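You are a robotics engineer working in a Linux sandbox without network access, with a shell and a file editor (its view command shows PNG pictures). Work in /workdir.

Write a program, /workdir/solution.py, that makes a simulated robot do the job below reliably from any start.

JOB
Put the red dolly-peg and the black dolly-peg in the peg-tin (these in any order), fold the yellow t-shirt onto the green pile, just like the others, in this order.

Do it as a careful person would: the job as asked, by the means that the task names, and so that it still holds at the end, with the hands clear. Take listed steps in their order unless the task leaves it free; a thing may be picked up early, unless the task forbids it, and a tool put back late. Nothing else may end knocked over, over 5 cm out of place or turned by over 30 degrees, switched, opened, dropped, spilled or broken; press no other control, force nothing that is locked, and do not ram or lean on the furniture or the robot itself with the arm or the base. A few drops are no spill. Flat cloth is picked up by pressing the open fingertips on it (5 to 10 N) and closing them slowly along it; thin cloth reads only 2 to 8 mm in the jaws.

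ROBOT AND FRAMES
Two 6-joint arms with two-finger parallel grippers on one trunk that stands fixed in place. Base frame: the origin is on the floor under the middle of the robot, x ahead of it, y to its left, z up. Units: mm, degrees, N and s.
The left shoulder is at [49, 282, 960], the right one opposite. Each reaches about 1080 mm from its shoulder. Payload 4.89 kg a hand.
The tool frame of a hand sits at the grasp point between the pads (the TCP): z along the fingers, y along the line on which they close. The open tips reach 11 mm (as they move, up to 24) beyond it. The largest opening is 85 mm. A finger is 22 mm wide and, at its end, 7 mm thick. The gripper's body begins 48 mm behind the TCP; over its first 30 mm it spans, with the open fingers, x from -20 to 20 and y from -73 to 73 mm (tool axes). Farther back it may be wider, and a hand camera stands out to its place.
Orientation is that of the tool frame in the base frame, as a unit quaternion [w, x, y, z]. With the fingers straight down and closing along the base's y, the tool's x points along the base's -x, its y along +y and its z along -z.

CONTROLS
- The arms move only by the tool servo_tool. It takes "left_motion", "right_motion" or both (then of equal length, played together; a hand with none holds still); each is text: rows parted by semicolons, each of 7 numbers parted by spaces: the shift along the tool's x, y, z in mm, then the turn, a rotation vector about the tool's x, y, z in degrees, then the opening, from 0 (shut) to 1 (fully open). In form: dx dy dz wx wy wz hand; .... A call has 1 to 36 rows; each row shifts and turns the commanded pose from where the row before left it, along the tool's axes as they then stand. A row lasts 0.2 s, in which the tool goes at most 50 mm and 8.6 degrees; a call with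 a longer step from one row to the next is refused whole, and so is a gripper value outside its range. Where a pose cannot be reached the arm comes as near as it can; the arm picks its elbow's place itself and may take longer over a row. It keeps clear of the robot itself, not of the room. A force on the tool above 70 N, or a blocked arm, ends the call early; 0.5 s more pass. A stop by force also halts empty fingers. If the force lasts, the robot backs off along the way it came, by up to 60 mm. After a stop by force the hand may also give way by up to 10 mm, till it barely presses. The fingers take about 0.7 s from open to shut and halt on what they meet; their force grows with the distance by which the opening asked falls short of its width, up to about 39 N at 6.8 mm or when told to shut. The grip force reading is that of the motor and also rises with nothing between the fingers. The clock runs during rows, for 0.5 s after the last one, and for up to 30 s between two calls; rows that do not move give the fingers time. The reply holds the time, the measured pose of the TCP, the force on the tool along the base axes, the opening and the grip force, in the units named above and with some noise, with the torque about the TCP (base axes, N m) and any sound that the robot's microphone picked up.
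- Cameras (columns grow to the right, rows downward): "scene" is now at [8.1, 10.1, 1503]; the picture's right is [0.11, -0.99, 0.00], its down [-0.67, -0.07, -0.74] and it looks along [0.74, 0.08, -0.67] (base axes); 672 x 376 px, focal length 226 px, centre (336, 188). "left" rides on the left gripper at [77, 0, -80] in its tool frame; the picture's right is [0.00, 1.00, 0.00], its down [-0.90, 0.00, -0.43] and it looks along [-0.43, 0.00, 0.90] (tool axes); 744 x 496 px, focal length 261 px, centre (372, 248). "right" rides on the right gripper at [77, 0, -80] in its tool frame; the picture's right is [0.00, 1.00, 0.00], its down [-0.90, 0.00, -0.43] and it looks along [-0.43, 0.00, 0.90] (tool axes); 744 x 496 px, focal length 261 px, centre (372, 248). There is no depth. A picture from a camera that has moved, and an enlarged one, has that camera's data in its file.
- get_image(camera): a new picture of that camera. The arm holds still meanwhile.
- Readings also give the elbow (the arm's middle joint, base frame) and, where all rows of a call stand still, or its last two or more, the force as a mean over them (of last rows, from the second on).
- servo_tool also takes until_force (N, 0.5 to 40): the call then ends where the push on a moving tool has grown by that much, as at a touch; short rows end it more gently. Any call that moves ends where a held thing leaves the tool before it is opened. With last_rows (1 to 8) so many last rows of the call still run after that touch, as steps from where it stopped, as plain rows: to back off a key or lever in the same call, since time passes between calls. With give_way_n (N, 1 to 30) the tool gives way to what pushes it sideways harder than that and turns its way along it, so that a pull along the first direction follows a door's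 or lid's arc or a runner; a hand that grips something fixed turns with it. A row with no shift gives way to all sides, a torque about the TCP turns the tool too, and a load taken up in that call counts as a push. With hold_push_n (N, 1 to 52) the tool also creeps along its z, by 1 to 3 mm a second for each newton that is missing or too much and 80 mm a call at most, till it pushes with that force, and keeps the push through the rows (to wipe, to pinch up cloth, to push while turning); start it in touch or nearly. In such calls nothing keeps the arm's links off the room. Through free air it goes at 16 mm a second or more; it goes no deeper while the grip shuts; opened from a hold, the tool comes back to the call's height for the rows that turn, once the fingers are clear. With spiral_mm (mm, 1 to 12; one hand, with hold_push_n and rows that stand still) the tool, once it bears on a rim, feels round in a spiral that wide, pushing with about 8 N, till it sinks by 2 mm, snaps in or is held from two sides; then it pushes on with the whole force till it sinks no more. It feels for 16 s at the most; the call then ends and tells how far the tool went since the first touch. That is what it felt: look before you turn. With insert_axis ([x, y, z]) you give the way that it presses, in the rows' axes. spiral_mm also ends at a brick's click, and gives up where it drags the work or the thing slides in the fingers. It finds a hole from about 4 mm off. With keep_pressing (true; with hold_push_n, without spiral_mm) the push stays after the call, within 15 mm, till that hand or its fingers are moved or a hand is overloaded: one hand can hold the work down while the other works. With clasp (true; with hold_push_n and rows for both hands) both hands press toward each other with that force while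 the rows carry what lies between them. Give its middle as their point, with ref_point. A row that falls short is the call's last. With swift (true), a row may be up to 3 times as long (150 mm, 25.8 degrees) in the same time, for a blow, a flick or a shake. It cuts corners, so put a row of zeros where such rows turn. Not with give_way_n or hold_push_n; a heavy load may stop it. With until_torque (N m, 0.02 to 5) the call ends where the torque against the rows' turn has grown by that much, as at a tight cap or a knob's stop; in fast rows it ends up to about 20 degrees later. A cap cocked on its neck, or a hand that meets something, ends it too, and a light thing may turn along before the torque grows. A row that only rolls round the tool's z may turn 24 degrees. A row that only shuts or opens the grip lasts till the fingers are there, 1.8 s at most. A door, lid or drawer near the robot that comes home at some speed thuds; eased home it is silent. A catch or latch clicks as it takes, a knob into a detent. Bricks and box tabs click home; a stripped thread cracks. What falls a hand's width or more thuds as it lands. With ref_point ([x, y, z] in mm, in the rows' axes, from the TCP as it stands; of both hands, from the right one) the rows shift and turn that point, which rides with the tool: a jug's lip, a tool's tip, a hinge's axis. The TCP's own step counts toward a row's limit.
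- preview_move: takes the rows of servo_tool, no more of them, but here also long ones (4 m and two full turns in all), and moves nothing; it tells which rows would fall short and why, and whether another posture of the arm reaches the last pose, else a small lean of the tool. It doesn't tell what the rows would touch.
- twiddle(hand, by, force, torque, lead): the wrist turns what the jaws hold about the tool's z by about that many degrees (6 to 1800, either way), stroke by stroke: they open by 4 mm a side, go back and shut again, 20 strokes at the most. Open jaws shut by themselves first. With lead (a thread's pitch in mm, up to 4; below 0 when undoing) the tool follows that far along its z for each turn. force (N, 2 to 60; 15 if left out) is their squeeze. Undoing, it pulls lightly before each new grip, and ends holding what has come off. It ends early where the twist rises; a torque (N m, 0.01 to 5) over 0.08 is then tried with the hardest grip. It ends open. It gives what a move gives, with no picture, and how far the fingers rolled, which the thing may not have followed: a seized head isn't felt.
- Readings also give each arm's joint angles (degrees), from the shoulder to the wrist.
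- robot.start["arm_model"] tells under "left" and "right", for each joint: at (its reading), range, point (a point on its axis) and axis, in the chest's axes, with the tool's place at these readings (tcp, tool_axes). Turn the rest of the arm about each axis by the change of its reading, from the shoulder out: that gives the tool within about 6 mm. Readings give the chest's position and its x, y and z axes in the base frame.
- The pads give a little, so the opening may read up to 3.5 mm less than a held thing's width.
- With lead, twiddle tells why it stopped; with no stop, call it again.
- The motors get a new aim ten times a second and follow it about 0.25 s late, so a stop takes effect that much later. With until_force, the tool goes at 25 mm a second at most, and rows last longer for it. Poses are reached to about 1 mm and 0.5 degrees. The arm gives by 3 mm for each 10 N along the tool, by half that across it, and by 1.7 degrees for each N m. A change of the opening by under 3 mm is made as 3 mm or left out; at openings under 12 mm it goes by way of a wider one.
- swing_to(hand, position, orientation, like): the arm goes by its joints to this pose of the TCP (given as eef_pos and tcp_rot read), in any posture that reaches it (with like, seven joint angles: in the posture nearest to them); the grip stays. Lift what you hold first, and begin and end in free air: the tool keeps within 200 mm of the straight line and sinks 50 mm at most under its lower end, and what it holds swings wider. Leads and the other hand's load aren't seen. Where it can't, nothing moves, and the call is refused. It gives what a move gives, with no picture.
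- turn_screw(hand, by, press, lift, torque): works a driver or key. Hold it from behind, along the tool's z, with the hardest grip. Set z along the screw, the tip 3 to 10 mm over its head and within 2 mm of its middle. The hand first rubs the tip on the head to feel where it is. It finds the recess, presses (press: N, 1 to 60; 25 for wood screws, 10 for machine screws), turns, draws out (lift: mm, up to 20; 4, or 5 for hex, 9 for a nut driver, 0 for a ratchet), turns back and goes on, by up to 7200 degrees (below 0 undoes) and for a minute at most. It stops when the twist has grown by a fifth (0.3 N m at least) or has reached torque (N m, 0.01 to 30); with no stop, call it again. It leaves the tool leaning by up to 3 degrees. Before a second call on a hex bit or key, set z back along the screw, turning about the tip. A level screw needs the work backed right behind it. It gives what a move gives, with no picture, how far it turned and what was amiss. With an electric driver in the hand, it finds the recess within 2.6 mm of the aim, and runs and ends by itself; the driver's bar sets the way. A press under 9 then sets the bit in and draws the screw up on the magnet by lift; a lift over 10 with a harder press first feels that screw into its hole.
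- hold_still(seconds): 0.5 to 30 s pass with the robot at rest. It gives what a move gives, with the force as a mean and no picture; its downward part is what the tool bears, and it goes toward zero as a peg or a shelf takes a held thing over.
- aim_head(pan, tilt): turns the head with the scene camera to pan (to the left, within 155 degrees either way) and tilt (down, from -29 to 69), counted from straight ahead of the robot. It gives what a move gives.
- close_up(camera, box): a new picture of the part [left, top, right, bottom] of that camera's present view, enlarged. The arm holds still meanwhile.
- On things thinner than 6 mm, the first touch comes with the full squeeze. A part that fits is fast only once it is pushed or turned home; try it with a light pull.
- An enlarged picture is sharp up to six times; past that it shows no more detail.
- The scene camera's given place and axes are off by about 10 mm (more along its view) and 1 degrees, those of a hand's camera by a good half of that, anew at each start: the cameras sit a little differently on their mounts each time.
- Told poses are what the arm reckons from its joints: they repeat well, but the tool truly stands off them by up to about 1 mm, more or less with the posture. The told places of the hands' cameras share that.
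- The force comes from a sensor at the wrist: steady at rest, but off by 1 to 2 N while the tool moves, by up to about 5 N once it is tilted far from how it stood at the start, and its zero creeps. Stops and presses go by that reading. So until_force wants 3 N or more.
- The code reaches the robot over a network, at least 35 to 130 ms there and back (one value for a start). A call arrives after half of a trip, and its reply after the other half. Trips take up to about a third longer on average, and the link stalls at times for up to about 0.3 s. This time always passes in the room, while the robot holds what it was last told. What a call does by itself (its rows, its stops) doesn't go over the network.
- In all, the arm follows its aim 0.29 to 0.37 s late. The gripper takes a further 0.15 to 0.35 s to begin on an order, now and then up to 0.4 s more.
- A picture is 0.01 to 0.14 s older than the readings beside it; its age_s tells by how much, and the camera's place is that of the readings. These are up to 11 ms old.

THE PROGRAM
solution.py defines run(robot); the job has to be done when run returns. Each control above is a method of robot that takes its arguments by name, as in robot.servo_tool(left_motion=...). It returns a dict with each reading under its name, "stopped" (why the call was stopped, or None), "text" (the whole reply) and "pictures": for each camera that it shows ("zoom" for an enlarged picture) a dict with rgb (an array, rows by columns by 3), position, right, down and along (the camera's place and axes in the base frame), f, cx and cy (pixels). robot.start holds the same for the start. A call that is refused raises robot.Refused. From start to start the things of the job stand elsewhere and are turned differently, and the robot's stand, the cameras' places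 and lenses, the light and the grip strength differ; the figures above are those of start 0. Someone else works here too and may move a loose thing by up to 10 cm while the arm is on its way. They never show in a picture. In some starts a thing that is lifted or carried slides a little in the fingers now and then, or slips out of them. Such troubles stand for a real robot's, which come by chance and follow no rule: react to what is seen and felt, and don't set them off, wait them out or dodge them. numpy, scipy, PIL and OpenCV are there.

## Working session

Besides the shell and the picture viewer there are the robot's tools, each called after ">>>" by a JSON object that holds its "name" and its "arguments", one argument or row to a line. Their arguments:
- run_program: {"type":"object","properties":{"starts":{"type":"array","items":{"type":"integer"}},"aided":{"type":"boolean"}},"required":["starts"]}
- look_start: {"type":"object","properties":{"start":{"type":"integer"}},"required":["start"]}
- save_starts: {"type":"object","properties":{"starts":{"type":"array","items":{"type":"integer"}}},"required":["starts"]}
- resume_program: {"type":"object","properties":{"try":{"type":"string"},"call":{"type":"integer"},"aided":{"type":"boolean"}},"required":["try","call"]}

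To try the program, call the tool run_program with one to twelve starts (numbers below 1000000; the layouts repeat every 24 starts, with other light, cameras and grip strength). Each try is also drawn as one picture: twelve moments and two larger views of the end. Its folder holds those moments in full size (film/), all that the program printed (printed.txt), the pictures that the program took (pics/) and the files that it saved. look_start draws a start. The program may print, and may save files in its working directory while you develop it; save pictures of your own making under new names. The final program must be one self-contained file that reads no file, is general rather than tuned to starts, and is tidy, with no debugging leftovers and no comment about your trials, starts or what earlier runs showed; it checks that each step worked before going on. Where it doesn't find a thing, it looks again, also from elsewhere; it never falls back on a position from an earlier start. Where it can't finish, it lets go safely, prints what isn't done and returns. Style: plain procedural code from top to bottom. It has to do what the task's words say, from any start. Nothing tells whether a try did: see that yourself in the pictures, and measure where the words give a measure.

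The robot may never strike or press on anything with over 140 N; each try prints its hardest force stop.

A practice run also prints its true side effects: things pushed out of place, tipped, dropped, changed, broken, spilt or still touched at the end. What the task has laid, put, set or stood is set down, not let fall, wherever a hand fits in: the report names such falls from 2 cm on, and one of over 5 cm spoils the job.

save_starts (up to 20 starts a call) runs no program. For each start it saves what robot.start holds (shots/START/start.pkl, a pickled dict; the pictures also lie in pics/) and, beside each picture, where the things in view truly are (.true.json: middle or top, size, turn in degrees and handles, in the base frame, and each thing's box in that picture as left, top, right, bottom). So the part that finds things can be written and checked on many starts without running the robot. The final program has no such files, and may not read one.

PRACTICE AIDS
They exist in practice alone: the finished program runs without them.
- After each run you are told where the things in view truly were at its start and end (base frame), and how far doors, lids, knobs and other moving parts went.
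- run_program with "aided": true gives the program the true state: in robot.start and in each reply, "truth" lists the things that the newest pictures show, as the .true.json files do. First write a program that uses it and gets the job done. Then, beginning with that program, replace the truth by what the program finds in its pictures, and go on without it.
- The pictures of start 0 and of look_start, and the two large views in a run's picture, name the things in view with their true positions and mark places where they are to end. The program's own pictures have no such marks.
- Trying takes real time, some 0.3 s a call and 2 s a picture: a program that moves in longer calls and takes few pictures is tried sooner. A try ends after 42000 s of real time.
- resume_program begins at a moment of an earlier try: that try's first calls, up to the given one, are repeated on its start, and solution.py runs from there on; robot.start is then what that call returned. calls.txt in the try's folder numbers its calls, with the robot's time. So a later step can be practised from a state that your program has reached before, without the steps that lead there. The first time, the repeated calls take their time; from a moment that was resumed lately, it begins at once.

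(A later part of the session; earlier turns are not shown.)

View /workdir/runs/020_start163/film.png

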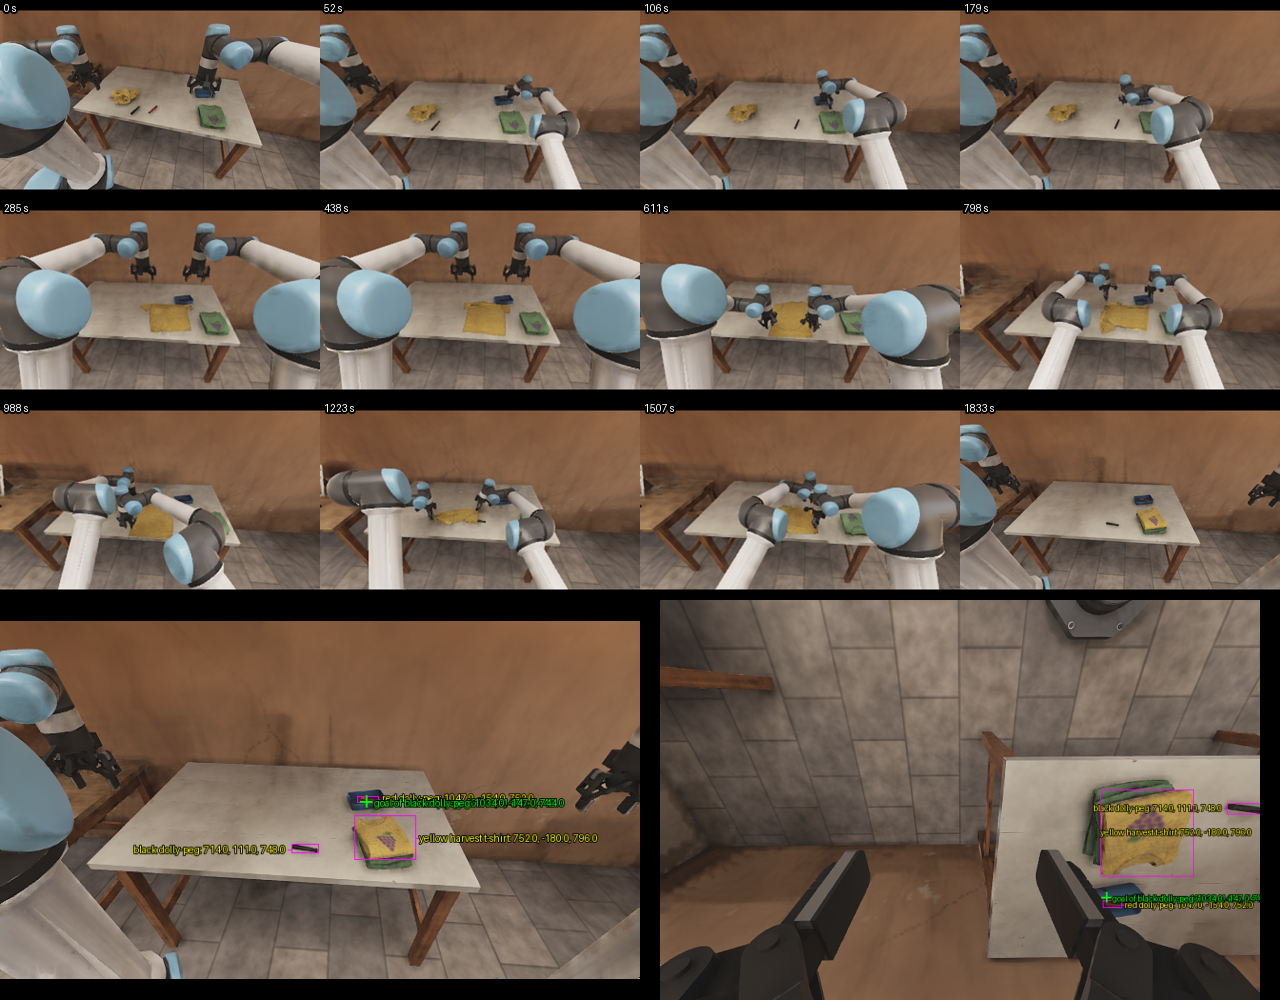

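```bash
cd /workdir && cat src/a_base.py src/b_see.py
```

```text
import itertools

import cv2
import numpy as np
from scipy import ndimage
from scipy.optimize import least_squares
from scipy.spatial.transform import Rotation

HANDS = ("left", "right")
SIDE = {"left": 1.0, "right": -1.0}
OTHER = {"left": "right", "right": "left"}
UP = np.array([0.0, 0.0, 1.0])
FULL_OPENING = 85.0

S = {}


class GiveUp(Exception):
    """A step cannot be finished."""


# ---------------------------------------------------------------- geometry

def unit(v):
    v = np.asarray(v, float)
    return v / max(np.linalg.norm(v), 1e-9)


def heading(v):
    return float(np.degrees(np.arctan2(v[1], v[0])))


def direction(degrees):
    return np.array([np.cos(np.radians(degrees)), np.sin(np.radians(degrees))])


def leftward(v):
    return np.array([-v[1], v[0]])


def wrap(degrees, period=360.0):
    return (degrees + period / 2) % period - period / 2


def spin(axis, degrees):
    return Rotation.from_rotvec(np.multiply.outer(np.radians(degrees), unit(axis))).as_matrix()


def above(xy, height):
    """The point at that height over the table."""
    return np.array([xy[0], xy[1], S["table"] + height])


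# ---------------------------------------------------------------- arms

def arm_base(hand):
    return np.array([60.0, 420.0 * SIDE[hand], 960.0])


def outward(hand, point):
    """The heading from an arm's base to a point."""
    return heading(np.asarray(point)[:2] - arm_base(hand)[:2])


def tool(yaw, pitch=0.0, lean=0.0, toward=0.0):
    """Fingers down, closing across the heading yaw, their tips pitched along it and then leant toward a heading."""
    turned = spin(UP, yaw) @ spin([0, 1, 0], -pitch) @ np.diag([-1.0, 1.0, -1.0])
    return spin([*leftward(direction(toward)), 0], -lean) @ turned


def posture(hand, position, rotation):
    """The stretch in mm that the arm has left at tool poses, the roll of its wrist and how far it is from locking."""
    along, across = rotation[..., 2], rotation[..., 0]
    wrist = position - 242.0 * along - arm_base(hand)
    flat = np.maximum(np.hypot(wrist[..., 0], wrist[..., 1]), 135.0)
    angle = np.arctan2(wrist[..., 1], wrist[..., 0]) + SIDE[hand] * np.arcsin(134.0 / flat)
    link = np.cross(along, np.stack([-np.sin(angle), np.cos(angle), 0 * angle], -1))
    freedom = np.linalg.norm(link, axis=-1)
    link = link / np.maximum(freedom, 1e-6)[..., None]
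    roll = np.degrees(np.arctan2((across * np.cross(along, link)).sum(-1), -(across * link).sum(-1)))
    end = wrist - 100.0 * link
    return 817.0 - np.hypot(end[..., 0] * np.cos(angle) + end[..., 1] * np.sin(angle), end[..., 2]), roll, freedom


def reach_left(hand, position, rotation):
    """The stretch that the arm has left at tool poses; below zero where it cannot take them."""
    stretch, roll, freedom = posture(hand, position, rotation)
    return np.where((np.abs(roll) < 165) & (freedom > 0.35), stretch, -100.0)


def leant_tool(hand, position, yaw, spare=12.0):
    """The most upright tool rotation with that yaw in which the arm reaches a point."""
    for lean in np.arange(0.0, 90.0, 2.0):
        rotation = tool(yaw, 0.0, lean, outward(hand, position))
        if reach_left(hand, position, rotation) >= spare:
            return rotation
    return tool(yaw, 0.0, 60.0, outward(hand, position))


def arm_balls(hand, position, rotation):
    """Middles and radii of balls that fill an arm and its gripper."""
    base, along = arm_base(hand), rotation[:, 2]
    wrist = position - 242.0 * along
    angle = heading(wrist - base) + SIDE[hand] * np.degrees(np.arcsin(134.0 / max(np.hypot(*(wrist - base)[:2]), 135.0)))
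    ahead, aside = spin(UP, angle).T[:2]
    end = wrist - 100.0 * unit(np.cross(along, aside))
    far, high = (end - base) @ ahead, (end - base)[2]
    span = min(np.hypot(far, high), 816.0)
    rise = np.arctan2(high, far) + np.arccos(min((425.0 ** 2 + span ** 2 - 392.0 ** 2) / (850.0 * span), 1.0))
    elbow, inward = base + 425.0 * (np.cos(rise) * ahead + np.sin(rise) * UP), -138.0 * SIDE[hand] * aside
    chain = [position - 90.0 * along, wrist, end, base + far * ahead + high * UP, elbow, elbow + inward, base + inward]
    links = np.concatenate([np.linspace(a, b, count) for a, b, count in zip(chain, chain[1:], (5, 3, 4, 9, 3, 7))])
    gripper = np.array([(0, 0, 10, 26), (0, -25, -28, 22), (0, 25, -28, 22), (0, -48, -70, 25), (0, 48, -70, 25),
                        (77, 0, -85, 24), (-52, 0, -112, 26)], float)
    return np.vstack([links, position + gripper[:, :3] @ rotation.T]), np.r_[np.repeat((46.0, 62.0), (21, 10)), gripper[:, 3]]


def arms_gap(these, those):
    """The least room between the balls of the two arms, over pairs of their poses."""
    return min((np.linalg.norm(a[:, None] - b, axis=2) - radii[:, None] - others).min()
               for (a, radii), (b, others) in zip(these, those))


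def note(reply):
    S["reply"] = reply
    return reply


def measured(hand):
    w, x, y, z = S["reply"][hand + "_tcp_rot"]
    return np.array(S["reply"][hand + "_eef_pos"], float), Rotation.from_quat([x, y, z, w]).as_matrix()


def grip_width(hand):
    return S["reply"][hand + "_grip_width"]


def place(hand):
    return S["aim"][hand][0].copy()


def row_steps(pose, rows):
    position, rotation = pose[:2]
    steps = []
    for next_position, next_rotation, opening in rows:
        turn = Rotation.from_matrix(rotation.T @ next_rotation).as_rotvec(degrees=True)
        steps.append([*rotation.T @ (next_position - position), *turn, np.clip(opening / FULL_OPENING, 0, 1)])
        position, rotation = next_position, next_rotation
    return np.array(steps)


def play(rows, **options):
    """Play rows of (position, rotation, opening in mm) for one or both hands; return why it stopped, if it did."""
    count = len(next(iter(rows.values())))
    for first in range(0, count, 36):
        part = {hand: rows[hand][first:first + 36] for hand in rows}
        steps = {hand: row_steps(S["aim"][hand], part[hand]) for hand in part}
        texts = {hand + "_motion": "; ".join(" ".join("%.3f" % v for v in step) for step in steps[hand]) for hand in part}
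        sizes = np.linalg.norm(np.vstack(list(steps.values()))[:, :6].reshape(-1, 2, 3), axis=2)
        swift = {"swift": True} if (sizes > (49.9, 8.58)).any() else {}
        reply = note(S["robot"].servo_tool(**texts, **swift, **options))
        misses = {hand: np.linalg.norm(measured(hand)[0] - part[hand][-1][0]) for hand in part}
        stopped = reply["stopped"] or ("fell short" if max(misses.values()) > 22.0 else None)
        for hand in part:
            opening = part[hand][0 if stopped and abs(grip_width(hand) - part[hand][-1][2]) > 10 else -1][2]
            S["aim"][hand] = (*measured(hand), opening) if stopped or misses[hand] > 9.0 else part[hand][-1]
        if stopped:
            return stopped
    return None


def blend(hand, a, b, share):
    """A pose between two others, with the wrist rolled the way round that its joint allows."""
    position = a[0] + share * (b[0] - a[0])
    swing = Rotation.align_vectors([b[1][:, 2]], [a[1][:, 2]])[0].as_rotvec()
    twist = heading(a[1].T @ Rotation.from_rotvec(-swing).as_matrix() @ b[1][:, 0])
    rolled = posture(hand, *a[:2])[1] - posture(hand, *b[:2])[1]
    twist = rolled + wrap(twist - rolled)
    rotation = Rotation.from_rotvec(share * swing).as_matrix() @ a[1] @ spin(UP, share * twist)
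    return position, rotation, a[2] + share * (b[2] - a[2])


def path(ways, speed, before=None):
    """Rows that take hands in step through waypoints (position, rotation, opening); None keeps what is there."""
    rows = {hand: list(before[hand]) if before else [] for hand in ways}
    stations = {}
    for hand, way in ways.items():
        stations[hand] = [rows[hand][-1] if before else S["aim"][hand]]
        for point in way if isinstance(way, list) else [way]:
            last = stations[hand][-1]
            stations[hand].append(tuple(old if new is None else np.asarray(new, float) for old, new in zip(last, point)))
    legs = max(len(way) for way in stations.values()) - 1
    lengths = np.full(legs, 0.05)
    for hand, way in stations.items():
        way += [way[-1]] * (legs + 1 - len(way))
        for k in range(legs):
            turn = 4 * Rotation.from_matrix(way[k][1].T @ blend(hand, way[k], way[k + 1], 0.25)[1]).magnitude()
            lengths[k] = max(lengths[k], np.linalg.norm(way[k + 1][0] - way[k][0]) / (0.2 * speed),
                             np.degrees(turn) / (16.0 if speed > 240 else 8.2))
    marks = np.concatenate([[0.0], np.cumsum(lengths)])
    paces = np.ones(int(np.ceil(marks[-1])) + (marks[-1] > 2))
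    if len(paces) > 2:
        paces[[0, -1]] = 0.5
    for mark in np.cumsum(paces) / paces.sum() * marks[-1]:
        k = min(np.searchsorted(marks, mark) - 1, legs - 1)
        for hand, way in stations.items():
            rows[hand].append(blend(hand, way[k], way[k + 1], (mark - marks[k]) / lengths[k]))
    return rows


def move(ways, speed=220.0, **options):
    return play(path(ways, speed), **options)


def set_opening(openings):
    """Open or shut fingers where the hands stand."""
    return play({hand: [(*S["aim"][hand][:2], opening)] for hand, opening in openings.items()})


def parked(hand):
    """A waypoint beside the robot, out of the scene camera's view of the table."""
    return np.array([540.0, 610.0 * SIDE[hand], 1130.0]), tool(0.0), None


def withdraw(hands, height=150.0):
    """Raise hands straight up and park them."""
    ways = {}
    for hand in hands:
        lifted = place(hand)
        lifted[2] = max(lifted[2], S["table"] + height)
        ways[hand] = [(lifted, None, None), parked(hand)]
    move(ways, speed=450.0)


def travel(goals):
    """Bring the hands through free air to a waypoint each, one after the other where the arms would meet."""
    stay = dict.fromkeys(HANDS, (None, None, None))
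    for attempt in range(3):
        lifted = {}
        for hand in HANDS:
            rise = max(S["table"] + 170.0 - place(hand)[2], 0.0)
            lifted[hand] = (place(hand) + [*-0.3 * rise * direction(outward(hand, place(hand))), rise], None, None)
        orders = [[goals]] + [[{hand: goals[hand]}, goals] for hand in HANDS]
        orders += [[{hand: parked(hand)}, {hand: parked(hand), OTHER[hand]: goals[OTHER[hand]]}, goals] for hand in HANDS]
        best = -np.inf, None
        for order in orders[3 * (attempt > 0):]:
            rows = path({hand: [lifted[hand]] + [{**stay, **step}[hand] for step in order] for hand in HANDS}, 400.0)
            gap = arms_gap(*([arm_balls(hand, *row[:2]) for row in rows[hand][min(2, len(rows[hand]) - 1):]] for hand in HANDS))
            best = max(best, (gap, rows), key=lambda pair: pair[0])
            if gap > 16:
                break
        if not play(best[1]):
            return
    raise GiveUp("an arm is held up")


def tip_reach(opening):
    """How far the fingertips stand out beyond the TCP at an opening."""
    return np.sqrt(57.0 ** 2 - (opening / 2 - 5.5) ** 2) - 32.8


def begin(robot):
    S.clear()
    S.update(robot=robot, table=740.0, covered=False, white={}, whole={},
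             mount={camera: np.zeros(6) for camera in (*HANDS, "scene")})
    note(robot.start)
    S["aim"] = {hand: (*measured(hand), min(grip_width(hand), FULL_OPENING)) for hand in HANDS}


# ---------------------------------------------------------------- pictures

def take(camera, around=None):
    """A picture of a camera, enlarged to hold the given points if there are any."""
    robot = S["robot"]
    if around is None:
        picture = dict(robot.get_image(camera=camera)["pictures"][camera], camera=camera)
        S["whole"][camera] = picture
        return picture
    whole = S["whole"][camera] if camera == "scene" else take(camera)
    pixels = project(whole, around)
    size = whole["rgb"].shape[1::-1]
    low = np.clip(pixels.min(0), 0, np.subtract(size, 40))
    high = np.clip(pixels.max(0), low + 40, size)
    reply = robot.close_up(camera=camera, box=[int(v) for v in (*low, *high)])
    return dict(reply["pictures"]["zoom"], camera=camera)


def camera_pose(picture, mounts=None):
    error = (mounts or S["mount"])[picture["camera"]]
    axes = np.stack([picture["right"], picture["down"], picture["along"]], 1)
    return picture["position"] + axes @ error[:3], axes @ Rotation.from_rotvec(error[3:], degrees=True).as_matrix()


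def project(picture, points):
    origin, axes = camera_pose(picture)
    local = (np.asarray(points, float) - origin) @ axes
    depth = np.maximum(local[..., 2:], 1.0)
    return picture["f"] * local[..., :2] / depth + (picture["cx"] - 0.5, picture["cy"] - 0.5)


def rays(picture, pixels, mounts=None):
    origin, axes = camera_pose(picture, mounts)
    flat = (np.asarray(pixels, float) - (picture["cx"] - 0.5, picture["cy"] - 0.5)) / picture["f"]
    return origin, np.concatenate([flat, np.ones_like(flat[..., :1])], -1) @ axes.T


def on_level(picture, pixels, z, mounts=None):
    origin, ways = rays(picture, pixels, mounts)
    return origin[:2] + ways[..., :2] * (z - origin[2]) / ways[..., 2:]


def grid(low, high, step):
    return np.stack(np.meshgrid(np.arange(low[0], high[0], step), np.arange(low[1], high[1], step), indexing="ij"), -1)


def resample(picture, image, points):
    pixels = project(picture, points).astype(np.float32)
    return cv2.remap(image.astype(np.float32), pixels[..., 0], pixels[..., 1], cv2.INTER_LINEAR)


def from_above(picture, image, cells, z):
    return resample(picture, image, np.concatenate([cells, np.full_like(cells[..., :1], z)], -1))


def table_colour(picture):
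    """The colour of the bare table in a picture, which serves as its white."""
    seen = from_above(picture, picture["rgb"], grid((620, -500), (1100, 600), 4.0), S["table"]).reshape(-1, 3)
    seen = seen[seen.min(1) > 60]
    tint = -np.diff(np.log(seen), axis=1)
    seen = seen[(np.abs(tint - (0.05, 0.09)) < 0.2).all(1)]
    return np.median(seen, 0) if len(seen) > 200 else np.array([165.0, 155.0, 140.0])


def colours(picture):
    """Masks of the colours that the job's things have."""
    if "masks" not in picture:
        if picture["camera"] not in S["white"]:
            S["white"][picture["camera"]] = table_colour(picture)
        rgb = cv2.GaussianBlur(picture["rgb"].astype(np.float32), (0, 0), 0.9) / S["white"][picture["camera"]]
        logs = np.log(rgb + 0.025)
        rg, gb, light = logs[..., 0] - logs[..., 1], logs[..., 1] - logs[..., 2], rgb.max(2)
        neutral = np.hypot(rg, gb) < 0.16
        picture["masks"] = dict(
            yellow=(gb > 0.24) & (gb - 1.5 * rg > 0.13) & (rg > -0.02),
            green=(rg < -0.11) & (gb > 0.08),
            purple=(rg > 0.04) & (gb < -0.14) & (rg > -0.3 * gb) & (light > 0.2),
            blue=(rg + gb < -0.38) & (gb < 0.72 * rg) & (rg < -0.1),
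            red=(rg > 0.33) & (gb < 0.4 * rg),
            black=np.hypot(rg, gb) < 0.25,
            soot=(np.abs(rg) < 0.16) & (gb > -0.17) & (gb < 0.12) & (rg + gb > -0.23) & (light < 0.5),
            bare=neutral & (light > 0.55),
            grey=neutral & (light > 0.38),
            light=light)
    return picture["masks"]


def blobs(mask, least=1):
    """The connected parts of a mask, the largest first."""
    labels, count = ndimage.label(mask)
    sizes = np.bincount(labels.ravel(), minlength=count + 1)
    return [labels == k for k in np.argsort(-sizes) if k and sizes[k] >= least]


def disc(radius):
    size = 2 * int(round(radius)) + 1
    return cv2.getStructuringElement(cv2.MORPH_ELLIPSE, (size, size))


def morph(mask, operation, radius):
    return cv2.morphologyEx(mask.astype(np.uint8), operation, disc(radius)) > 0


def rectangle(points):
    """Middle, long and short size and the heading of the long side of the least rectangle round points."""
    middle, sizes, angle = cv2.minAreaRect(np.asarray(points, np.float32))
    return np.array(middle), max(sizes), min(sizes), wrap(angle + (0 if sizes[0] >= sizes[1] else 90), 180)


# ---------------------------------------------------------------- camera calibration

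def texture(picture, cells, z, colour):
    """The fine pattern of a level surface seen from above, and where it is seen."""
    masks = colours(picture)
    seen = morph(from_above(picture, masks[colour], cells, z) > 0.5, cv2.MORPH_CLOSE, 2)
    seen = morph(seen, cv2.MORPH_ERODE, 5).astype(np.float32)
    shade = from_above(picture, np.log(picture["rgb"].mean(2) + 4.0), cells, z) * seen
    fine, coarse = (cv2.GaussianBlur(shade, (0, 0), s) / (cv2.GaussianBlur(seen, (0, 0), s) + 1e-4) for s in (1.3, 5))
    return np.clip(fine - coarse, -0.06, 0.06) * seen, seen


def texture_pairs(first, second, search, half=18):
    """Cell indices at which two patterns show the same spot."""
    pairs = []
    edge = half + search
    for i in range(edge, first[0].shape[0] - edge, half):
        for j in range(edge, first[0].shape[1] - edge, half + 6):
            patch = np.s_[i - half:i + half + 1, j - half:j + half + 1]
            if min(first[1][patch].mean(), second[1][patch].mean()) < 0.8:
                continue
            score = cv2.matchTemplate(second[0][i - edge:i + edge + 1, j - edge:j + edge + 1], first[0][patch],
                                      cv2.TM_CCOEFF_NORMED)
            a, b = np.unravel_index(score.argmax(), score.shape)
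            if score[a, b] < 0.5 or not (0 < a < 2 * search and 0 < b < 2 * search):
                continue
            fine = [(low - high) / (2 * (low + high - 2 * score[a, b]) - 1e-9)
                    for low, high in (score[[a - 1, a + 1], b], score[a, [b - 1, b + 1]])]
            pairs.append((i, j, i + a - search + fine[0], j + b - search + fine[1]))
    return np.array(pairs).reshape(-1, 4)


def calibrate(pictures):
    """Find how the cameras sit on their mounts, from table and floor patterns that several pictures share."""
    cameras = list(S["mount"])
    spread = np.array([[10, 10, 15, 1, 1, 1] if camera == "scene" else [6, 6, 6, 0.6, 0.6, 0.6] for camera in cameras])
    surfaces = ((S["table"], (560, -800), (1200, 900), 2.0, "bare"), (0.0, (100, -1000), (700, 1000), 5.0, "grey"))
    for search in (16, 6):
        links = []
        for z, low, high, step, colour in surfaces:
            cells = grid(low, high, step)
            used = [p for p in pictures if z > 0 or p["camera"] != "scene"]
            patterns = [texture(picture, cells, z, colour) for picture in used]
            for a in range(len(used)):
                for b in range(a):
                    pairs = texture_pairs(patterns[a], patterns[b], search if z > 0 else search // 2 + 1)
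                    if len(pairs):
                        spots = [np.c_[low + step * part, np.full(len(part), z)] for part in (pairs[:, :2], pairs[:, 2:])]
                        links.append((used[a], project(used[a], spots[0]), used[b], project(used[b], spots[1]), z, step))

        def misfit(errors):
            mounts = dict(zip(cameras, errors.reshape(-1, 6) * spread))
            gaps = [(on_level(a, in_a, z, mounts) - on_level(b, in_b, z, mounts)).ravel() / step
                    for a, in_a, b, in_b, z, step in links]
            return np.concatenate(gaps + [0.5 * errors])

        errors = (np.array([S["mount"][camera] for camera in cameras]) / spread).ravel()
        for scale in (3.0, 0.7):
            errors = least_squares(misfit, errors, loss="cauchy", f_scale=scale, max_nfev=15).x
        S["mount"] = dict(zip(cameras, errors.reshape(-1, 6) * spread))
    return np.mean(np.abs(misfit(errors)) < 1.0)
```

```bash
cd /workdir && cat src/c_pegs.py
```

```text
# ---------------------------------------------------------------- the room

PEG_COLOURS = ("red", "black")
PEG_LENGTH, PEG_WIDTH = 100.0, 16.0
BOX_SIZES = {"blue": (165.0, 96.0, 40.0), "green": (202.0, 170.0, 40.0)}
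SHADED_FOOT = {"blue": 5.5, "green": 0.0}


def table_view():
    """An enlarged scene picture of the table."""
    near, right, left = S.get("edges", (560.0, -800.0, 800.0))
    return take("scene", [above((x, y), 0.0) for x in (near - 20, 1250.0) for y in (right + 100, left)])


def table_ends(picture):
    """The table's right and left ends."""
    cells = grid((640, -1300), (1150, 1300), 5.0)
    top = np.any([colours(picture)[colour] for colour in ("bare", "green", "yellow")], 0)
    ys = cells[0, :, 1][blobs(from_above(picture, top, cells, S["table"]).mean(0) > 0.3)[0]]
    return ys[0], ys[-1]


def table_front(pictures, middle):
    """The table's near edge, where pictures from above turn from floor to table."""
    cells = grid((450, middle - 300), (720, middle + 300), 2.0)
    light = np.median(np.hstack([from_above(p, colours(p)["light"], cells, S["table"]) for p in pictures]), axis=1)
    return cells[np.argmax(light[4:] - light[:-4]) + 2, 0, 0]


def on_table(picture):
    """The pixels that show the table or what stands on it."""
    near, right, left = S["edges"]
    pixels = np.stack(np.meshgrid(*map(np.arange, picture["rgb"].shape[1::-1])), -1)
    spots = on_level(picture, pixels, S["table"])
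    return ((spots > (near - 5, right)) & (spots < (1350.0, left))).all(-1) & (rays(picture, pixels)[1][..., 2] < -0.2)


def box_outline(box, level):
    """Points round a box (x, y, heading, length, width, height) with rounded corners, at a height over the table."""
    ahead = direction(box[2])
    arc = np.stack([direction(a) for a in np.arange(7.5, 360, 15)])
    local = np.sign(arc) * (np.array(box[3:5]) / 2 - 12.0) + 12.0 * arc
    return np.c_[box[:2] + local @ np.stack([ahead, leftward(ahead)]), np.full(len(arc), S["table"] + level)]


def find_box(picture, colour):
    """The tin (blue) or the pile (green) as (x, y, heading, length, width, height), or None."""
    masks = colours(picture)
    parts = blobs(morph(masks[colour] & on_table(picture), cv2.MORPH_CLOSE, 2), 60)
    if not parts:
        return None
    pixels = np.argwhere(parts[0])[:, ::-1]
    sizes = np.array(BOX_SIZES[colour])
    middle, _, _, angle = rectangle(on_level(picture, pixels, S["table"] + sizes[2] / 2))
    probes = np.stack([direction(a) for a in np.arange(0, 360, 7.5)], 1)
    extent = (pixels @ probes).max(0) + 0.5
    pixel_size = np.linalg.norm(above(middle, 0.0) - picture["position"]) / picture["f"]

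    def misfit(box):
        outline = project(picture, np.concatenate([box_outline(box, SHADED_FOOT[colour]), box_outline(box, box[5])]))
        return np.concatenate([((outline @ probes).max(0) - extent) * pixel_size, (box[3:] - sizes) * (3, 3, 5)])

    fits = [least_squares(misfit, [*middle, angle + turn, *sizes], loss="soft_l1", f_scale=2.0) for turn in (0, 45, 90)]
    best = min(fits, key=lambda fit: fit.cost)
    return best.x if np.abs(best.fun).mean() < 4.0 else None


def find_pile(picture):
    """The pile as a box whose heading points to the collars."""
    box = find_box(picture, "green")
    if box is None:
        return None
    cells = grid(box[:2] - 110, box[:2] + 110, 2.0)
    printed = from_above(picture, colours(picture)["purple"], cells, S["table"] + box[5]) > 0.5
    to_collar = box[:2] - cells[printed].mean(0) if printed.sum() > 30 else np.array([1.0, 0.0])
    box[2] = wrap(box[2] + (0 if direction(box[2]) @ to_collar > 0 else 180))
    return box


def in_box(box, points, margin=0.0):
    ahead = direction(box[2])
    local = (np.asarray(points)[..., :2] - box[:2]) @ np.stack([ahead, leftward(ahead)], 1)
    return (np.abs(local) < box[3:5] / 2 + margin).all(-1)


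def bar_scores(image, step, angle):
    """How much more of an image's value lies on a peg-sized bar than round it, for every place of the bar."""
    offsets = grid((-66, -66), (66 + step, 66 + step), step)
    along, across = np.abs(offsets @ direction(angle)), np.abs(offsets @ leftward(direction(angle)))
    bar = np.clip(PEG_LENGTH / 2 + 1 - along, 0, 2) * np.clip(PEG_WIDTH / 2 + 1 - across, 0, 2)
    border = ((along < 45) & (across > 13) & (across < 20)) | ((along > 55) & (along < 63) & (across < 8))
    return cv2.filter2D(image, -1, (bar / bar.sum() - border / border.sum()).astype(np.float32))


def best_bar(picture, image, low, high, z, allowed):
    """The score, the middle and the heading of the likeliest peg at a level, among the allowed places."""
    angles = np.arange(0.0, 180.0, 7.5)
    for step in (2.0, 1.0):
        cells = grid(low, high, step)
        seen = from_above(picture, image, cells, z)
        scores = np.stack([bar_scores(seen, step, angle) for angle in angles]) * allowed(cells)
        k, i, j = np.unravel_index(scores.argmax(), scores.shape)
        low, high, angle = cells[i, j] - 75, cells[i, j] + 75, angles[k]
        angles = angle + np.arange(-6.0, 6.1, 1.5)
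    return scores[k, i, j], np.array([*cells[i, j], z]), angle


def peg_likeness(picture, colour):
    masks = colours(picture)
    if colour == "red":
        return masks["red"].astype(np.float32)
    return np.clip((0.55 - masks["light"]) / 0.25, 0, 1) * masks["black"]


def find_peg(picture, colour, near=None):
    """A peg on the table or on the pile as (middle, heading), or None."""
    front, right, left = S["edges"]
    pile, z = S["pile"], S["table"] + PEG_WIDTH / 2
    low, high = np.array([front - 60, right]), np.array([1300.0, left])
    if near is not None:
        low, high = np.maximum(low, near[:2] - 190), np.minimum(high, near[:2] + 190)
    likeness = peg_likeness(picture, colour)

    def free(cells):
        return ((cells[..., 0] > front + 8) & (cells[..., 1] > right + 20) & (cells[..., 1] < left - 20)
                & ~in_box(S["tin"], cells, 15.0) & ~in_box(pile, cells, 8.0))

    score, middle, angle = max(
        best_bar(picture, likeness, low, high, z, free),
        best_bar(picture, likeness, pile[:2] - 190, pile[:2] + 190, z + pile[5], lambda cells: in_box(pile, cells, -5.0)),
        key=lambda bar: bar[0])
    return (middle, angle) if score > 0.38 else None


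def survey():
    """Calibrate the cameras, and find the table, the pile and the tin; tell that they were found."""
    robot = S["robot"]
    note(robot.aim_head(pan=4.0, tilt=37.0))
    move({hand: parked(hand) for hand in HANDS}, speed=450.0)
    whole = take("scene")
    pictures = [table_view()]
    S["white"]["scene"] = table_colour(pictures[0])
    middle = 0.5 * np.mean(table_ends(whole))
    for x, apart, height, yaw, pitch in ((680, 220, 340, 0, -8), (660, 200, 260, 45, 0), (720, 200, 260, -45, -5),
                                         (660, 170, 170, 0, 10)):
        move({hand: (above((x, middle + apart * SIDE[hand]), height), tool(-SIDE[hand] * yaw, pitch), FULL_OPENING)
              for hand in HANDS}, speed=400.0)
        note(robot.hold_still(seconds=0.5))
        pictures += [take(hand) for hand in HANDS]
    if calibrate(pictures) < 0.5:
        print("The cameras' calibration is poor.")
    S["edges"] = (table_front(pictures[1:3], middle), *table_ends(whole))
    withdraw(HANDS)
    for attempt in range(3):
        picture = table_view() if attempt == 0 else hand_view("right", (700.0 + 120 * attempt, S["edges"][1] + 330), 380.0)
        for name, box in (("pile", find_pile(picture)), ("tin", find_box(picture, "blue"))):
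            if box is not None and name not in S:
                S[name] = box
        if "pile" in S and "tin" in S:
            return True
    raise GiveUp("the pile or the tin was not found")


def hand_view(hand, spot, height, yaw=0.0):
    """A hand camera's picture of a spot on the table, from about that height."""
    position = above(spot, height)
    for _ in range(40):
        rotation = leant_tool(hand, position, yaw)
        if np.degrees(np.arccos(-rotation[2, 2])) < 16 and reach_left(hand, position, rotation) > 0:
            break
        position[:2] -= 15.0 * direction(outward(hand, position))
    move({hand: (position, rotation, FULL_OPENING)}, speed=400.0)
    return take(hand)


# ---------------------------------------------------------------- pegs

def hand_shape(opening):
    """Points on the outside of a gripper, in its tool frame."""
    half = opening / 2
    sections = np.array([(tip_reach(opening), 11, half + 7), (-12, 11, half + 14), (-27, 14, half + 32), (-48, 20, 58),
                         (-66, 20, 69), (-90, 38, 69)])
    levels = np.arange(sections[0, 0], -91, -9.0)
    thick, wide = (np.interp(-levels, -sections[:, 0], sections[:, k]) for k in (1, 2))
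    points = [(a * min(t, 20 if abs(b) == 1 else 40), b * w, z) for z, t, w in zip(levels, thick, wide)
              for a in (-1, 1) for b in (-1, -0.5, 0.5, 1)]
    points += [(x, y, z) for x in (62, 95) for y in (-16, 16) for z in (-68, -110)]
    points += [(-68, y, z) for y in (-22, 22) for z in (-92, -135)]
    return np.array(points, float)


def box_distance(box, points):
    """How far points lie outside a box's outline; below zero inside it."""
    ahead = direction(box[2])
    local = np.abs((points[..., :2] - box[:2]) @ np.stack([ahead, leftward(ahead)], 1)) - (box[3:5] / 2 - 12.0)
    return np.linalg.norm(np.maximum(local, 0), axis=-1) + np.minimum(local.max(-1), 0) - 12.0


def tin_clearance(points):
    """The least gap that each set of points keeps to the tin's floor and wall and to the pile."""
    tin, pile = S["tin"], S["pile"]
    height, inside = points[..., 2] - S["table"], -box_distance(tin, points) - 3.0
    wall = np.where(inside > 0, np.hypot(inside, np.maximum(height - tin[5], 0)), np.maximum(height - tin[5], inside))
    shirts = np.hypot(np.maximum(box_distance(pile, points), 0), np.maximum(height - pile[5], 0))
    return np.minimum(np.minimum(wall, shirts), 3 * (height - 4.0)).min(-1)


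def peg_grip(middle, yaw, pitch, offset):
    """The tool pose that holds a lying peg at an offset along it, with the tips just clear of what it lies on."""
    rotation = spin(UP, yaw) @ spin([0, 1, 0], -pitch) @ tool(0.0)
    angle = np.radians(np.abs(pitch))
    depth = tip_reach(PEG_WIDTH) - (6.5 - 11.0 * np.sin(angle)) / np.cos(angle)
    along = spin(UP, yaw)[..., 0] * np.asarray(offset)[..., None]
    return middle + along - rotation[..., 2] * np.asarray(depth)[..., None], rotation


def plan_placing(lying, peg=None, grip=None):
    """The grip (pitch, offset) and the tool pose that lay a peg low and clear in the tin, beside one lying there."""
    tin = S["tin"]
    random = np.random.default_rng(0)
    across = leftward(direction(tin[2]))
    across *= np.sign(across @ direction(outward("right", tin)))
    low = np.array([-25.0, -25.0, -35.0, -50.0, 1.0, -25.0, -22.0])
    high = np.array([25.0, 25.0, 35.0, 50.0, 32.0, 25.0, 22.0])
    if grip is not None:
        low[5:] = high[5:] = grip
    shape = hand_shape(PEG_WIDTH + 12)
    best = None
    for flip in (0.0, 180.0):
        samples = random.uniform(low, high, (2500, 7))
        for spread in (0.12, 0.06, 0.03, 0.0):
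            lengthwise, sideways, turn, roll, gap, pitch, offset = samples.T
            yaw = tin[2] + flip + turn
            axis = spin(UP, yaw)[..., 0]
            middle = np.c_[tin[:2] + np.outer(lengthwise, direction(tin[2])) + np.outer(sideways, across),
                           S["table"] + 4.0 + PEG_WIDTH / 2 + gap]
            position, rotation = peg_grip(middle, yaw, pitch, offset)
            rolled = Rotation.from_rotvec(axis * roll[:, None], degrees=True).as_matrix()
            position, rotation = middle + (rolled @ (position - middle)[..., None])[..., 0], rolled @ rotation
            stretch = np.minimum(reach_left("right", position, rotation), reach_left("right", position + 45 * UP, rotation))
            if peg is not None:
                picks = [reach_left("right", *peg_grip(peg[0], peg[1] + turned + 0 * yaw, pitch, offset)) for turned in (0, 180)]
                stretch = np.minimum(stretch, np.maximum(*picks) - 12.0)
            ends = middle[:, None] + axis[:, None] * np.array([-1.0, 1.0])[:, None] * (PEG_LENGTH / 2 - 4)
            room = np.minimum(-box_distance(tin, ends).max(-1) - 13.0,
                              tin_clearance(position[:, None] + shape @ rotation.transpose(0, 2, 1)))
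            if lying is None:
                crowding = 0.1 * np.abs(sideways - 20.0)
            else:
                off_line = (ends[..., :2] - lying[0][:2]) @ leftward(direction(lying[1]))
                crowding = 0.2 * np.clip(22.0 - (off_line * np.sign(off_line.sum(-1))[:, None]).min(-1), 0, 25)
            merit = (np.minimum(room, 7.0) + 3.0 * np.minimum(room - 3.5, 0) + 2.0 * np.minimum(stretch - 5.0, 0) - crowding
                     - 0.25 * gap - 0.6 * np.maximum(gap - 15.0, 0) - 0.05 * (np.abs(pitch) + np.abs(offset)) - 0.03 * np.abs(roll))
            order = np.argsort(-merit)[:25]
            k = order[0]
            if stretch[k] > 2 and room[k] > 2 and (best is None or merit[k] > best[0]):
                best = merit[k], (pitch[k], offset[k]), position[k], rotation[k]
            samples = np.clip(np.repeat(samples[order], 40, 0) + random.normal(size=(1000, 7)) * spread * (high - low), low, high)
    return best and best[1:]


def look_for_peg(colour):
    """Find a peg with the scene camera, else with the hands' cameras."""
    peg = find_peg(table_view(), colour)
    for hand in HANDS:
        if peg is None:
            peg = find_peg(hand_view(hand, (760.0, np.mean(S["edges"][1:]) + 220 * SIDE[hand]), 330.0), colour)
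            withdraw([hand])
    return peg


def pick_peg(hand, colour, peg, grip):
    """Take a peg up from where a close look shows it; tell whether it is held."""
    for looks in range(4):
        poses = [peg_grip(peg[0], peg[1] + turned, *grip) for turned in (0.0, 180.0)]
        position, rotation = max(poses, key=lambda pose: min(reach_left(hand, *pose), 15) - 0.01 * abs(posture(hand, *pose)[1])
                                 - 5 * looks * np.abs(pose[1] - S["aim"][hand][1]).sum())
        if reach_left(hand, position, rotation) < 3:
            return False
        hover = position + 75.0 * UP
        if looks and np.linalg.norm(hover - place(hand)) < 14.0:
            break
        move({hand: [(hover + 50 * UP * (place(hand)[2] > hover[2] + 60), rotation, 60.0), (hover, None, None)]}, speed=350.0)
        peg = find_peg(take(hand), colour, peg[0])
        if peg is None:
            return False
    else:
        return False
    move({hand: [(position + 45 * UP, rotation, 31.0), (position + 14 * UP, None, None)]}, speed=100.0)
    move({hand: (position, None, None)}, speed=25.0, until_force=6.0)
    set_opening({hand: 0.0})
    move({hand: (above(position, 95.0 + position[2] - S["table"] - 26), None, None)}, speed=120.0)
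    return holds_peg(hand)


def holds_peg(hand):
    return 8.0 < grip_width(hand) < 22.0


def relay_peg(hand, colour, peg):
    """Bring a peg to where the right hand can take it in any grip."""
    other = find_peg(table_view(), "black" if colour == "red" else "red")
    spots = [np.array([x, S["pile"][1] + y]) for y in (270.0, 340.0) for x in (720.0, 790.0, 670.0)]
    spots = [spot for spot in spots if other is None or np.linalg.norm(spot - other[0][:2]) > 110] or spots
    spot = min(spots, key=lambda spot: abs(spot[1]))
    spot = above((spot[0], max(spot[1], -120.0) if hand == "left" else spot[1]), PEG_WIDTH / 2)
    for pitch in (0.0, 15.0, 30.0):
        if max(reach_left(hand, *peg_grip(peg[0], peg[1] + turned, pitch, 0.0)) for turned in (0, 180)) > 15:
            break
    if pick_peg(hand, colour, peg, (pitch, 0.0)):
        position, rotation = peg_grip(spot, outward(hand, spot) / 2, pitch, 0.0)
        move({hand: [(position + 85 * UP, rotation, None), (position + 12 * UP, None, None)]}, speed=160.0)
        move({hand: (position, None, None)}, speed=25.0, until_force=4.0)
    set_opening({hand: 34.0})
    withdraw([hand])


def lay_peg_in_tin(lying, grip):
    """Carry the held peg to the tin, as it now stands, and let go of it on the tin's floor; tell whether that was done."""
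    for attempt in range(3):
        plan = plan_placing(lying, grip=grip)
        if plan is None:
            raise GiveUp("the tin is out of reach")
        position, rotation = plan[1:]
        back = np.array([*direction(outward("right", position)), 0.0])
        if attempt == 0:
            move({"right": (np.array([*(position - 230 * back)[:2], S["table"] + 130]), rotation, None)}, speed=200.0)
        if not holds_peg("right"):
            return False
        seen = find_box(take("right"), "blue")
        if seen is None or np.linalg.norm(seen[:2] - S["tin"][:2]) < 12:
            break
        S["tin"] = seen
    move({"right": [(position + 80 * UP - 25 * back, rotation, None), (position + 45 * UP, None, None)]}, speed=160.0)
    if not holds_peg("right"):
        return False
    move({"right": (position, None, None)}, speed=25.0, until_force=4.0)
    set_opening({"right": PEG_WIDTH + 12})
    move({"right": [(place("right") + 45 * UP, None, None), (position + 110 * UP - 60 * back, None, None)]}, speed=100.0)
    return True


def peg_in_tin(colour):
    """Look into the tin from close by; return the peg as (middle, heading) if it lies there."""
    tin = S["tin"]
    spot = above(tin[:2] - 150 * direction(outward("right", tin)), 230.0)
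    move({"right": (spot, leant_tool("right", spot, outward("right", spot)), FULL_OPENING)}, speed=350.0)
    picture = take("right", np.concatenate([box_outline(tin, -20.0), box_outline(tin, 70.0)]))
    likeness = colours(picture)["red" if colour == "red" else "soot"]
    score, middle, angle = best_bar(picture, likeness, tin[:2] - 150, tin[:2] + 150, S["table"] + 14.0,
                                    lambda cells: in_box(tin, cells))
    return (middle, angle) if score > 0.5 else None


def put_pegs_in_tin(done):
    """Put both pegs in the tin, and list the colours of those that are there."""
    waiting, lying = list(PEG_COLOURS), None
    for _ in range(10):
        if not waiting:
            break
        colour = waiting[0]
        seen = find_box(table_view(), "blue")
        S["tin"] = S["tin"] if seen is None else seen
        peg = look_for_peg(colour)
        released = False
        if peg is not None:
            plan = plan_placing(lying, peg=peg)
            if plan is None:
                relay_peg("left" if peg[0][1] > 0 else "right", colour, peg)
                continue
            released = pick_peg("right", colour, peg, plan[0]) and lay_peg_in_tin(lying, plan[0])
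        seen = peg_in_tin(colour) if released or peg is None else None
        withdraw(["right"])
        if seen is not None or (released and find_peg(table_view(), colour) is None):
            done.append(waiting.pop(0))
            lying = seen
        else:
            waiting.reverse()
```

```bash
cd /workdir && head -135 runs/020_start163/calls.txt | cut -c1-220; ls runs/020_start163/pics | head -120 | tr '\n' ' '
```

```text
1 1.2 s aim_head
2 3.7 s servo_tool
3 3.8 s get_image
4 3.9 s close_up
5 6.5 s servo_tool
6 7.5 s hold_still
7 7.6 s get_image
8 7.7 s get_image
9 9.3 s servo_tool
10 10.3 s hold_still
11 10.4 s get_image
12 10.5 s get_image
13 12.7 s servo_tool
14 13.7 s hold_still
15 13.8 s get_image
16 13.9 s get_image
17 15.5 s servo_tool
18 16.6 s hold_still
19 16.6 s get_image
20 16.7 s get_image
21 26.2 s servo_tool
22 26.3 s close_up
23 26.6 s close_up
24 26.8 s close_up
25 31.6 s servo_tool
26 31.7 s get_image
27 33.6 s servo_tool
28 35.2 s servo_tool
29 36.8 s servo_tool
30 38.4 s servo_tool
31 46.0 s servo_tool
32 46.1 s get_image
33 48.9 s servo_tool
34 51.6 s servo_tool
35 53.0 s servo_tool
36 55.4 s servo_tool
37 57.8 s servo_tool
38 57.8 s get_image
39 57.9 s close_up
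40 60.5 s servo_tool
41 60.6 s close_up
42 60.8 s close_up
43 61.8 s close_up
44 64.6 s servo_tool
45 64.6 s get_image
46 66.6 s servo_tool
47 68.2 s servo_tool
48 69.5 s servo_tool
49 71.1 s servo_tool
50 74.7 s servo_tool
51 76.3 s servo_tool
52 77.6 s servo_tool
53 80.4 s servo_tool
54 80.5 s close_up
55 80.7 s close_up
56 85.1 s servo_tool
57 85.2 s get_image
58 86.5 s servo_tool
59 86.6 s get_image
60 88.0 s servo_tool
61 88.1 s get_image
62 89.4 s servo_tool
63 89.5 s get_image
64 92.3 s servo_tool
65 92.3 s close_up
66 92.5 s close_up
67 96.8 s servo_tool
68 96.9 s get_image
69 99.2 s servo_tool
70 99.3 s get_image
71 104.0 s servo_tool
72 104.1 s get_image
73 106.3 s servo_tool
74 106.3 s get_image
75 110.0 s servo_tool
76 110.1 s close_up
77 110.3 s close_up
78 114.4 s servo_tool
79 114.5 s get_image
80 116.0 s servo_tool
81 116.0 s get_image
82 119.8 s servo_tool
83 119.8 s get_image
84 122.9 s servo_tool
85 123.0 s get_image
86 125.9 s servo_tool
87 125.9 s close_up
88 126.1 s close_up
89 131.2 s servo_tool
90 131.3 s get_image
91 133.6 s servo_tool
92 133.6 s get_image
93 135.0 s servo_tool
94 135.0 s get_image
95 137.3 s servo_tool
96 137.4 s get_image
97 139.8 s servo_tool
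98 139.9 s close_up
99 140.1 s close_up
100 144.4 s servo_tool
101 144.5 s get_image
102 145.8 s servo_tool
103 145.9 s get_image
104 149.7 s servo_tool
105 149.7 s get_image
106 151.9 s servo_tool
107 151.9 s get_image
108 154.8 s servo_tool
109 154.9 s close_up
110 155.1 s close_up
111 159.2 s servo_tool
112 159.3 s get_image
113 160.6 s servo_tool
114 160.7 s get_image
115 164.4 s servo_tool
116 164.5 s get_image
117 166.6 s servo_tool
118 166.7 s get_image
119 169.4 s servo_tool
120 169.5 s close_up
121 169.7 s close_up
122 174.0 s servo_tool
123 174.0 s get_image
124 175.4 s servo_tool
125 175.5 s get_image
126 179.2 s servo_tool
127 179.3 s get_image
128 181.4 s servo_tool
129 181.5 s get_image
130 185.0 s servo_tool
131 185.1 s close_up
132 185.2 s close_up
133 190.3 s servo_tool
134 190.4 s get_image
135 191.7 s servo_tool
000_left.json 000_left.png 000_right.json 000_right.png 000_scene.json 000_scene.png 003_scene.json 003_scene.png 004_zoom.json 004_zoom.png 007_left.json 007_left.png 008_right.json 008_right.png 012_left.json 012_left.png 013_right.json 013_right.png 016_left.json 016_left.png 017_right.json 017_right.png 021_left.json 021_left.png 022_right.json 022_right.png 025_zoom.json 025_zoom.png 026_zoom.json 026_zoom.png 027_zoom.json 027_zoom.png 030_right.json 030_right.png 038_right.json 038_right.png 046_right.json 046_right.png 047_zoom.json 047_zoom.png 049_zoom.json 049_zoom.png 050_zoom.json 050_zoom.png 051_zoom.json 051_zoom.png 054_left.json 054_left.png 065_zoom.json 065_zoom.png 066_zoom.json 066_zoom.png 069_right.json 069_right.png 071_right.json 071_right.png 073_right.json 073_right.png 075_right.json 075_right.png 078_zoom.json 078_zoom.png 079_zoom.json 079_zoom.png 081_right.json 081_right.png 084_right.json 084_right.png 086_right.json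 086_right.png 089_right.json 089_right.png 091_zoom.json 091_zoom.png 092_zoom.json 092_zoom.png 095_right.json 095_right.png 097_right.json 097_right.png 099_right.json 099_right.png 102_right.json 102_right.png 104_zoom.json 104_zoom.png 105_zoom.json 105_zoom.png 108_right.json 108_right.png 110_right.json 110_right.png 112_right.json 112_right.png 114_right.json 114_right.png 117_zoom.json 117_zoom.png 118_zoom.json 118_zoom.png 120_right.json 120_right.png 122_right.json 122_right.png 125_right.json 125_right.png 127_right.json 127_right.png 129_zoom.json 129_zoom.png 130_zoom.json 130_zoom.png 133_right.json 133_right.png 135_right.json 135_right.png 137_right.json 137_right.png 139_right.json 139_right.png 
```

```bash
cd /workdir && cat mont.py; cat dev/u1.py; cd runs/020_start163/pics && python3 - <<'E'
from PIL import Image, ImageDraw
names=['066_zoom','069_right','071_right','073_right','075_right','079_zoom','081_right','084_right','086_right','089_right','095_right','097_right']
W,H=500,333
im=Image.new('RGB',(W*3,H*4))
for k,n in enumerate(names):
    a=Image.open(n+'.png').convert('RGB'); a.thumbnail((W,H)); ImageDraw.Draw(a).text((3,3),n,fill='yellow'); im.paste(a,((k%3)*W,(k//3)*H))
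im.save('/workdir/v/a.png')
E
```

```text
import sys,cv2,numpy as np
def mont(files,out,cols,scale=1.0,labels=True):
    ims=[cv2.imread(f) if isinstance(f,str) else f for f in files]
    ims=[cv2.resize(i,None,fx=scale,fy=scale,interpolation=cv2.INTER_AREA if scale<1 else cv2.INTER_CUBIC) for i in ims]
    h=max(i.shape[0] for i in ims);w=max(i.shape[1] for i in ims)
    rows=(len(ims)+cols-1)//cols
    M=np.zeros((rows*h,cols*w,3),np.uint8)
    for k,i in enumerate(ims):
        r,c=divmod(k,cols);M[r*h:r*h+i.shape[0],c*w:c*w+i.shape[1]]=i
        if labels and isinstance(files[k],str): cv2.putText(M,files[k][-34:],(c*w+3,r*h+12),0,0.4,(255,255,255),1)
    cv2.imwrite(out,M)
if __name__=='__main__':
    mont(sys.argv[4:],sys.argv[1],int(sys.argv[2]),float(sys.argv[3]))
import sys; sys.path.insert(0,'dev')
from t8b import *
import json,re,multiprocessing as mp
G['say']=G['tag']=G['dev_look']=lambda *a:0
def pics(r):
    out=[]
    for f in sorted(glob.glob(f'runs/{r}/pics/*.png')):
        n,c=os.path.basename(f)[:-4].split('_'); j=json.load(open(f[:-4]+'.json'))
        p={k:np.array(v) if isinstance(v,list) else v for k,v in j.items()}
        p.update(rgb=np.ascontiguousarray(cv2.imread(f)[...,::-1]),n=int(n),kind=c,truth=None,camera=c if c!='zoom' else 'scene' if p['position'][2]>1400 else 'right'); out.append(p)
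    return [p for p in out if p['n']]
def prepare(r):
    P=pics(r); S.clear(); S.update(table=740.,covered=False,white={},whole={},mount={c:np.zeros(6) for c in('left','right','scene')})
    f=f'runs/{r}/cal.pkl'
    if os.path.exists(f): S.update(pickle.load(open(f,'rb'))); return P
    whole=P[0]; ps=P[1:10]; S['white']['scene']=G['table_colour'](ps[0]); middle=.5*np.mean(G['table_ends'](whole))
    G['calibrate'](ps); S['edges']=(G['table_front'](ps[1:3],middle),*G['table_ends'](whole))
    S['pile']=G['find_pile'](P[10]); S['tin']=G['find_box'](P[10],'blue')
    pickle.dump({k:S[k] for k in('mount','white','edges','pile','tin')},open(f,'wb')); return P
def pairs(P): return [(a,b) for a,b in zip(P[10:],P[11:]) if a['kind']=='left' and b['kind']=='right' and b['n']==a['n']+1]
def green_box(pair):
    px=lambda p:G['ndimage'].binary_fill_holes(G['morph'](G['colours'](p)['green'],cv2.MORPH_CLOSE,2))
    m=G['footprint'](pair,S['pile'][5]-4.,px)
    return None if m is None or m.sum()*4<30000 else G['rectangle'](G['outline_of'](m))
if __name__=='__main__':
    def f(r): prepare(r); return r,S['edges'],S['pile'].round()
    with mp.get_context('fork').Pool(2) as p:
        for x in p.map(f,runs(int(sys.argv[1]))): print(*x)
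```

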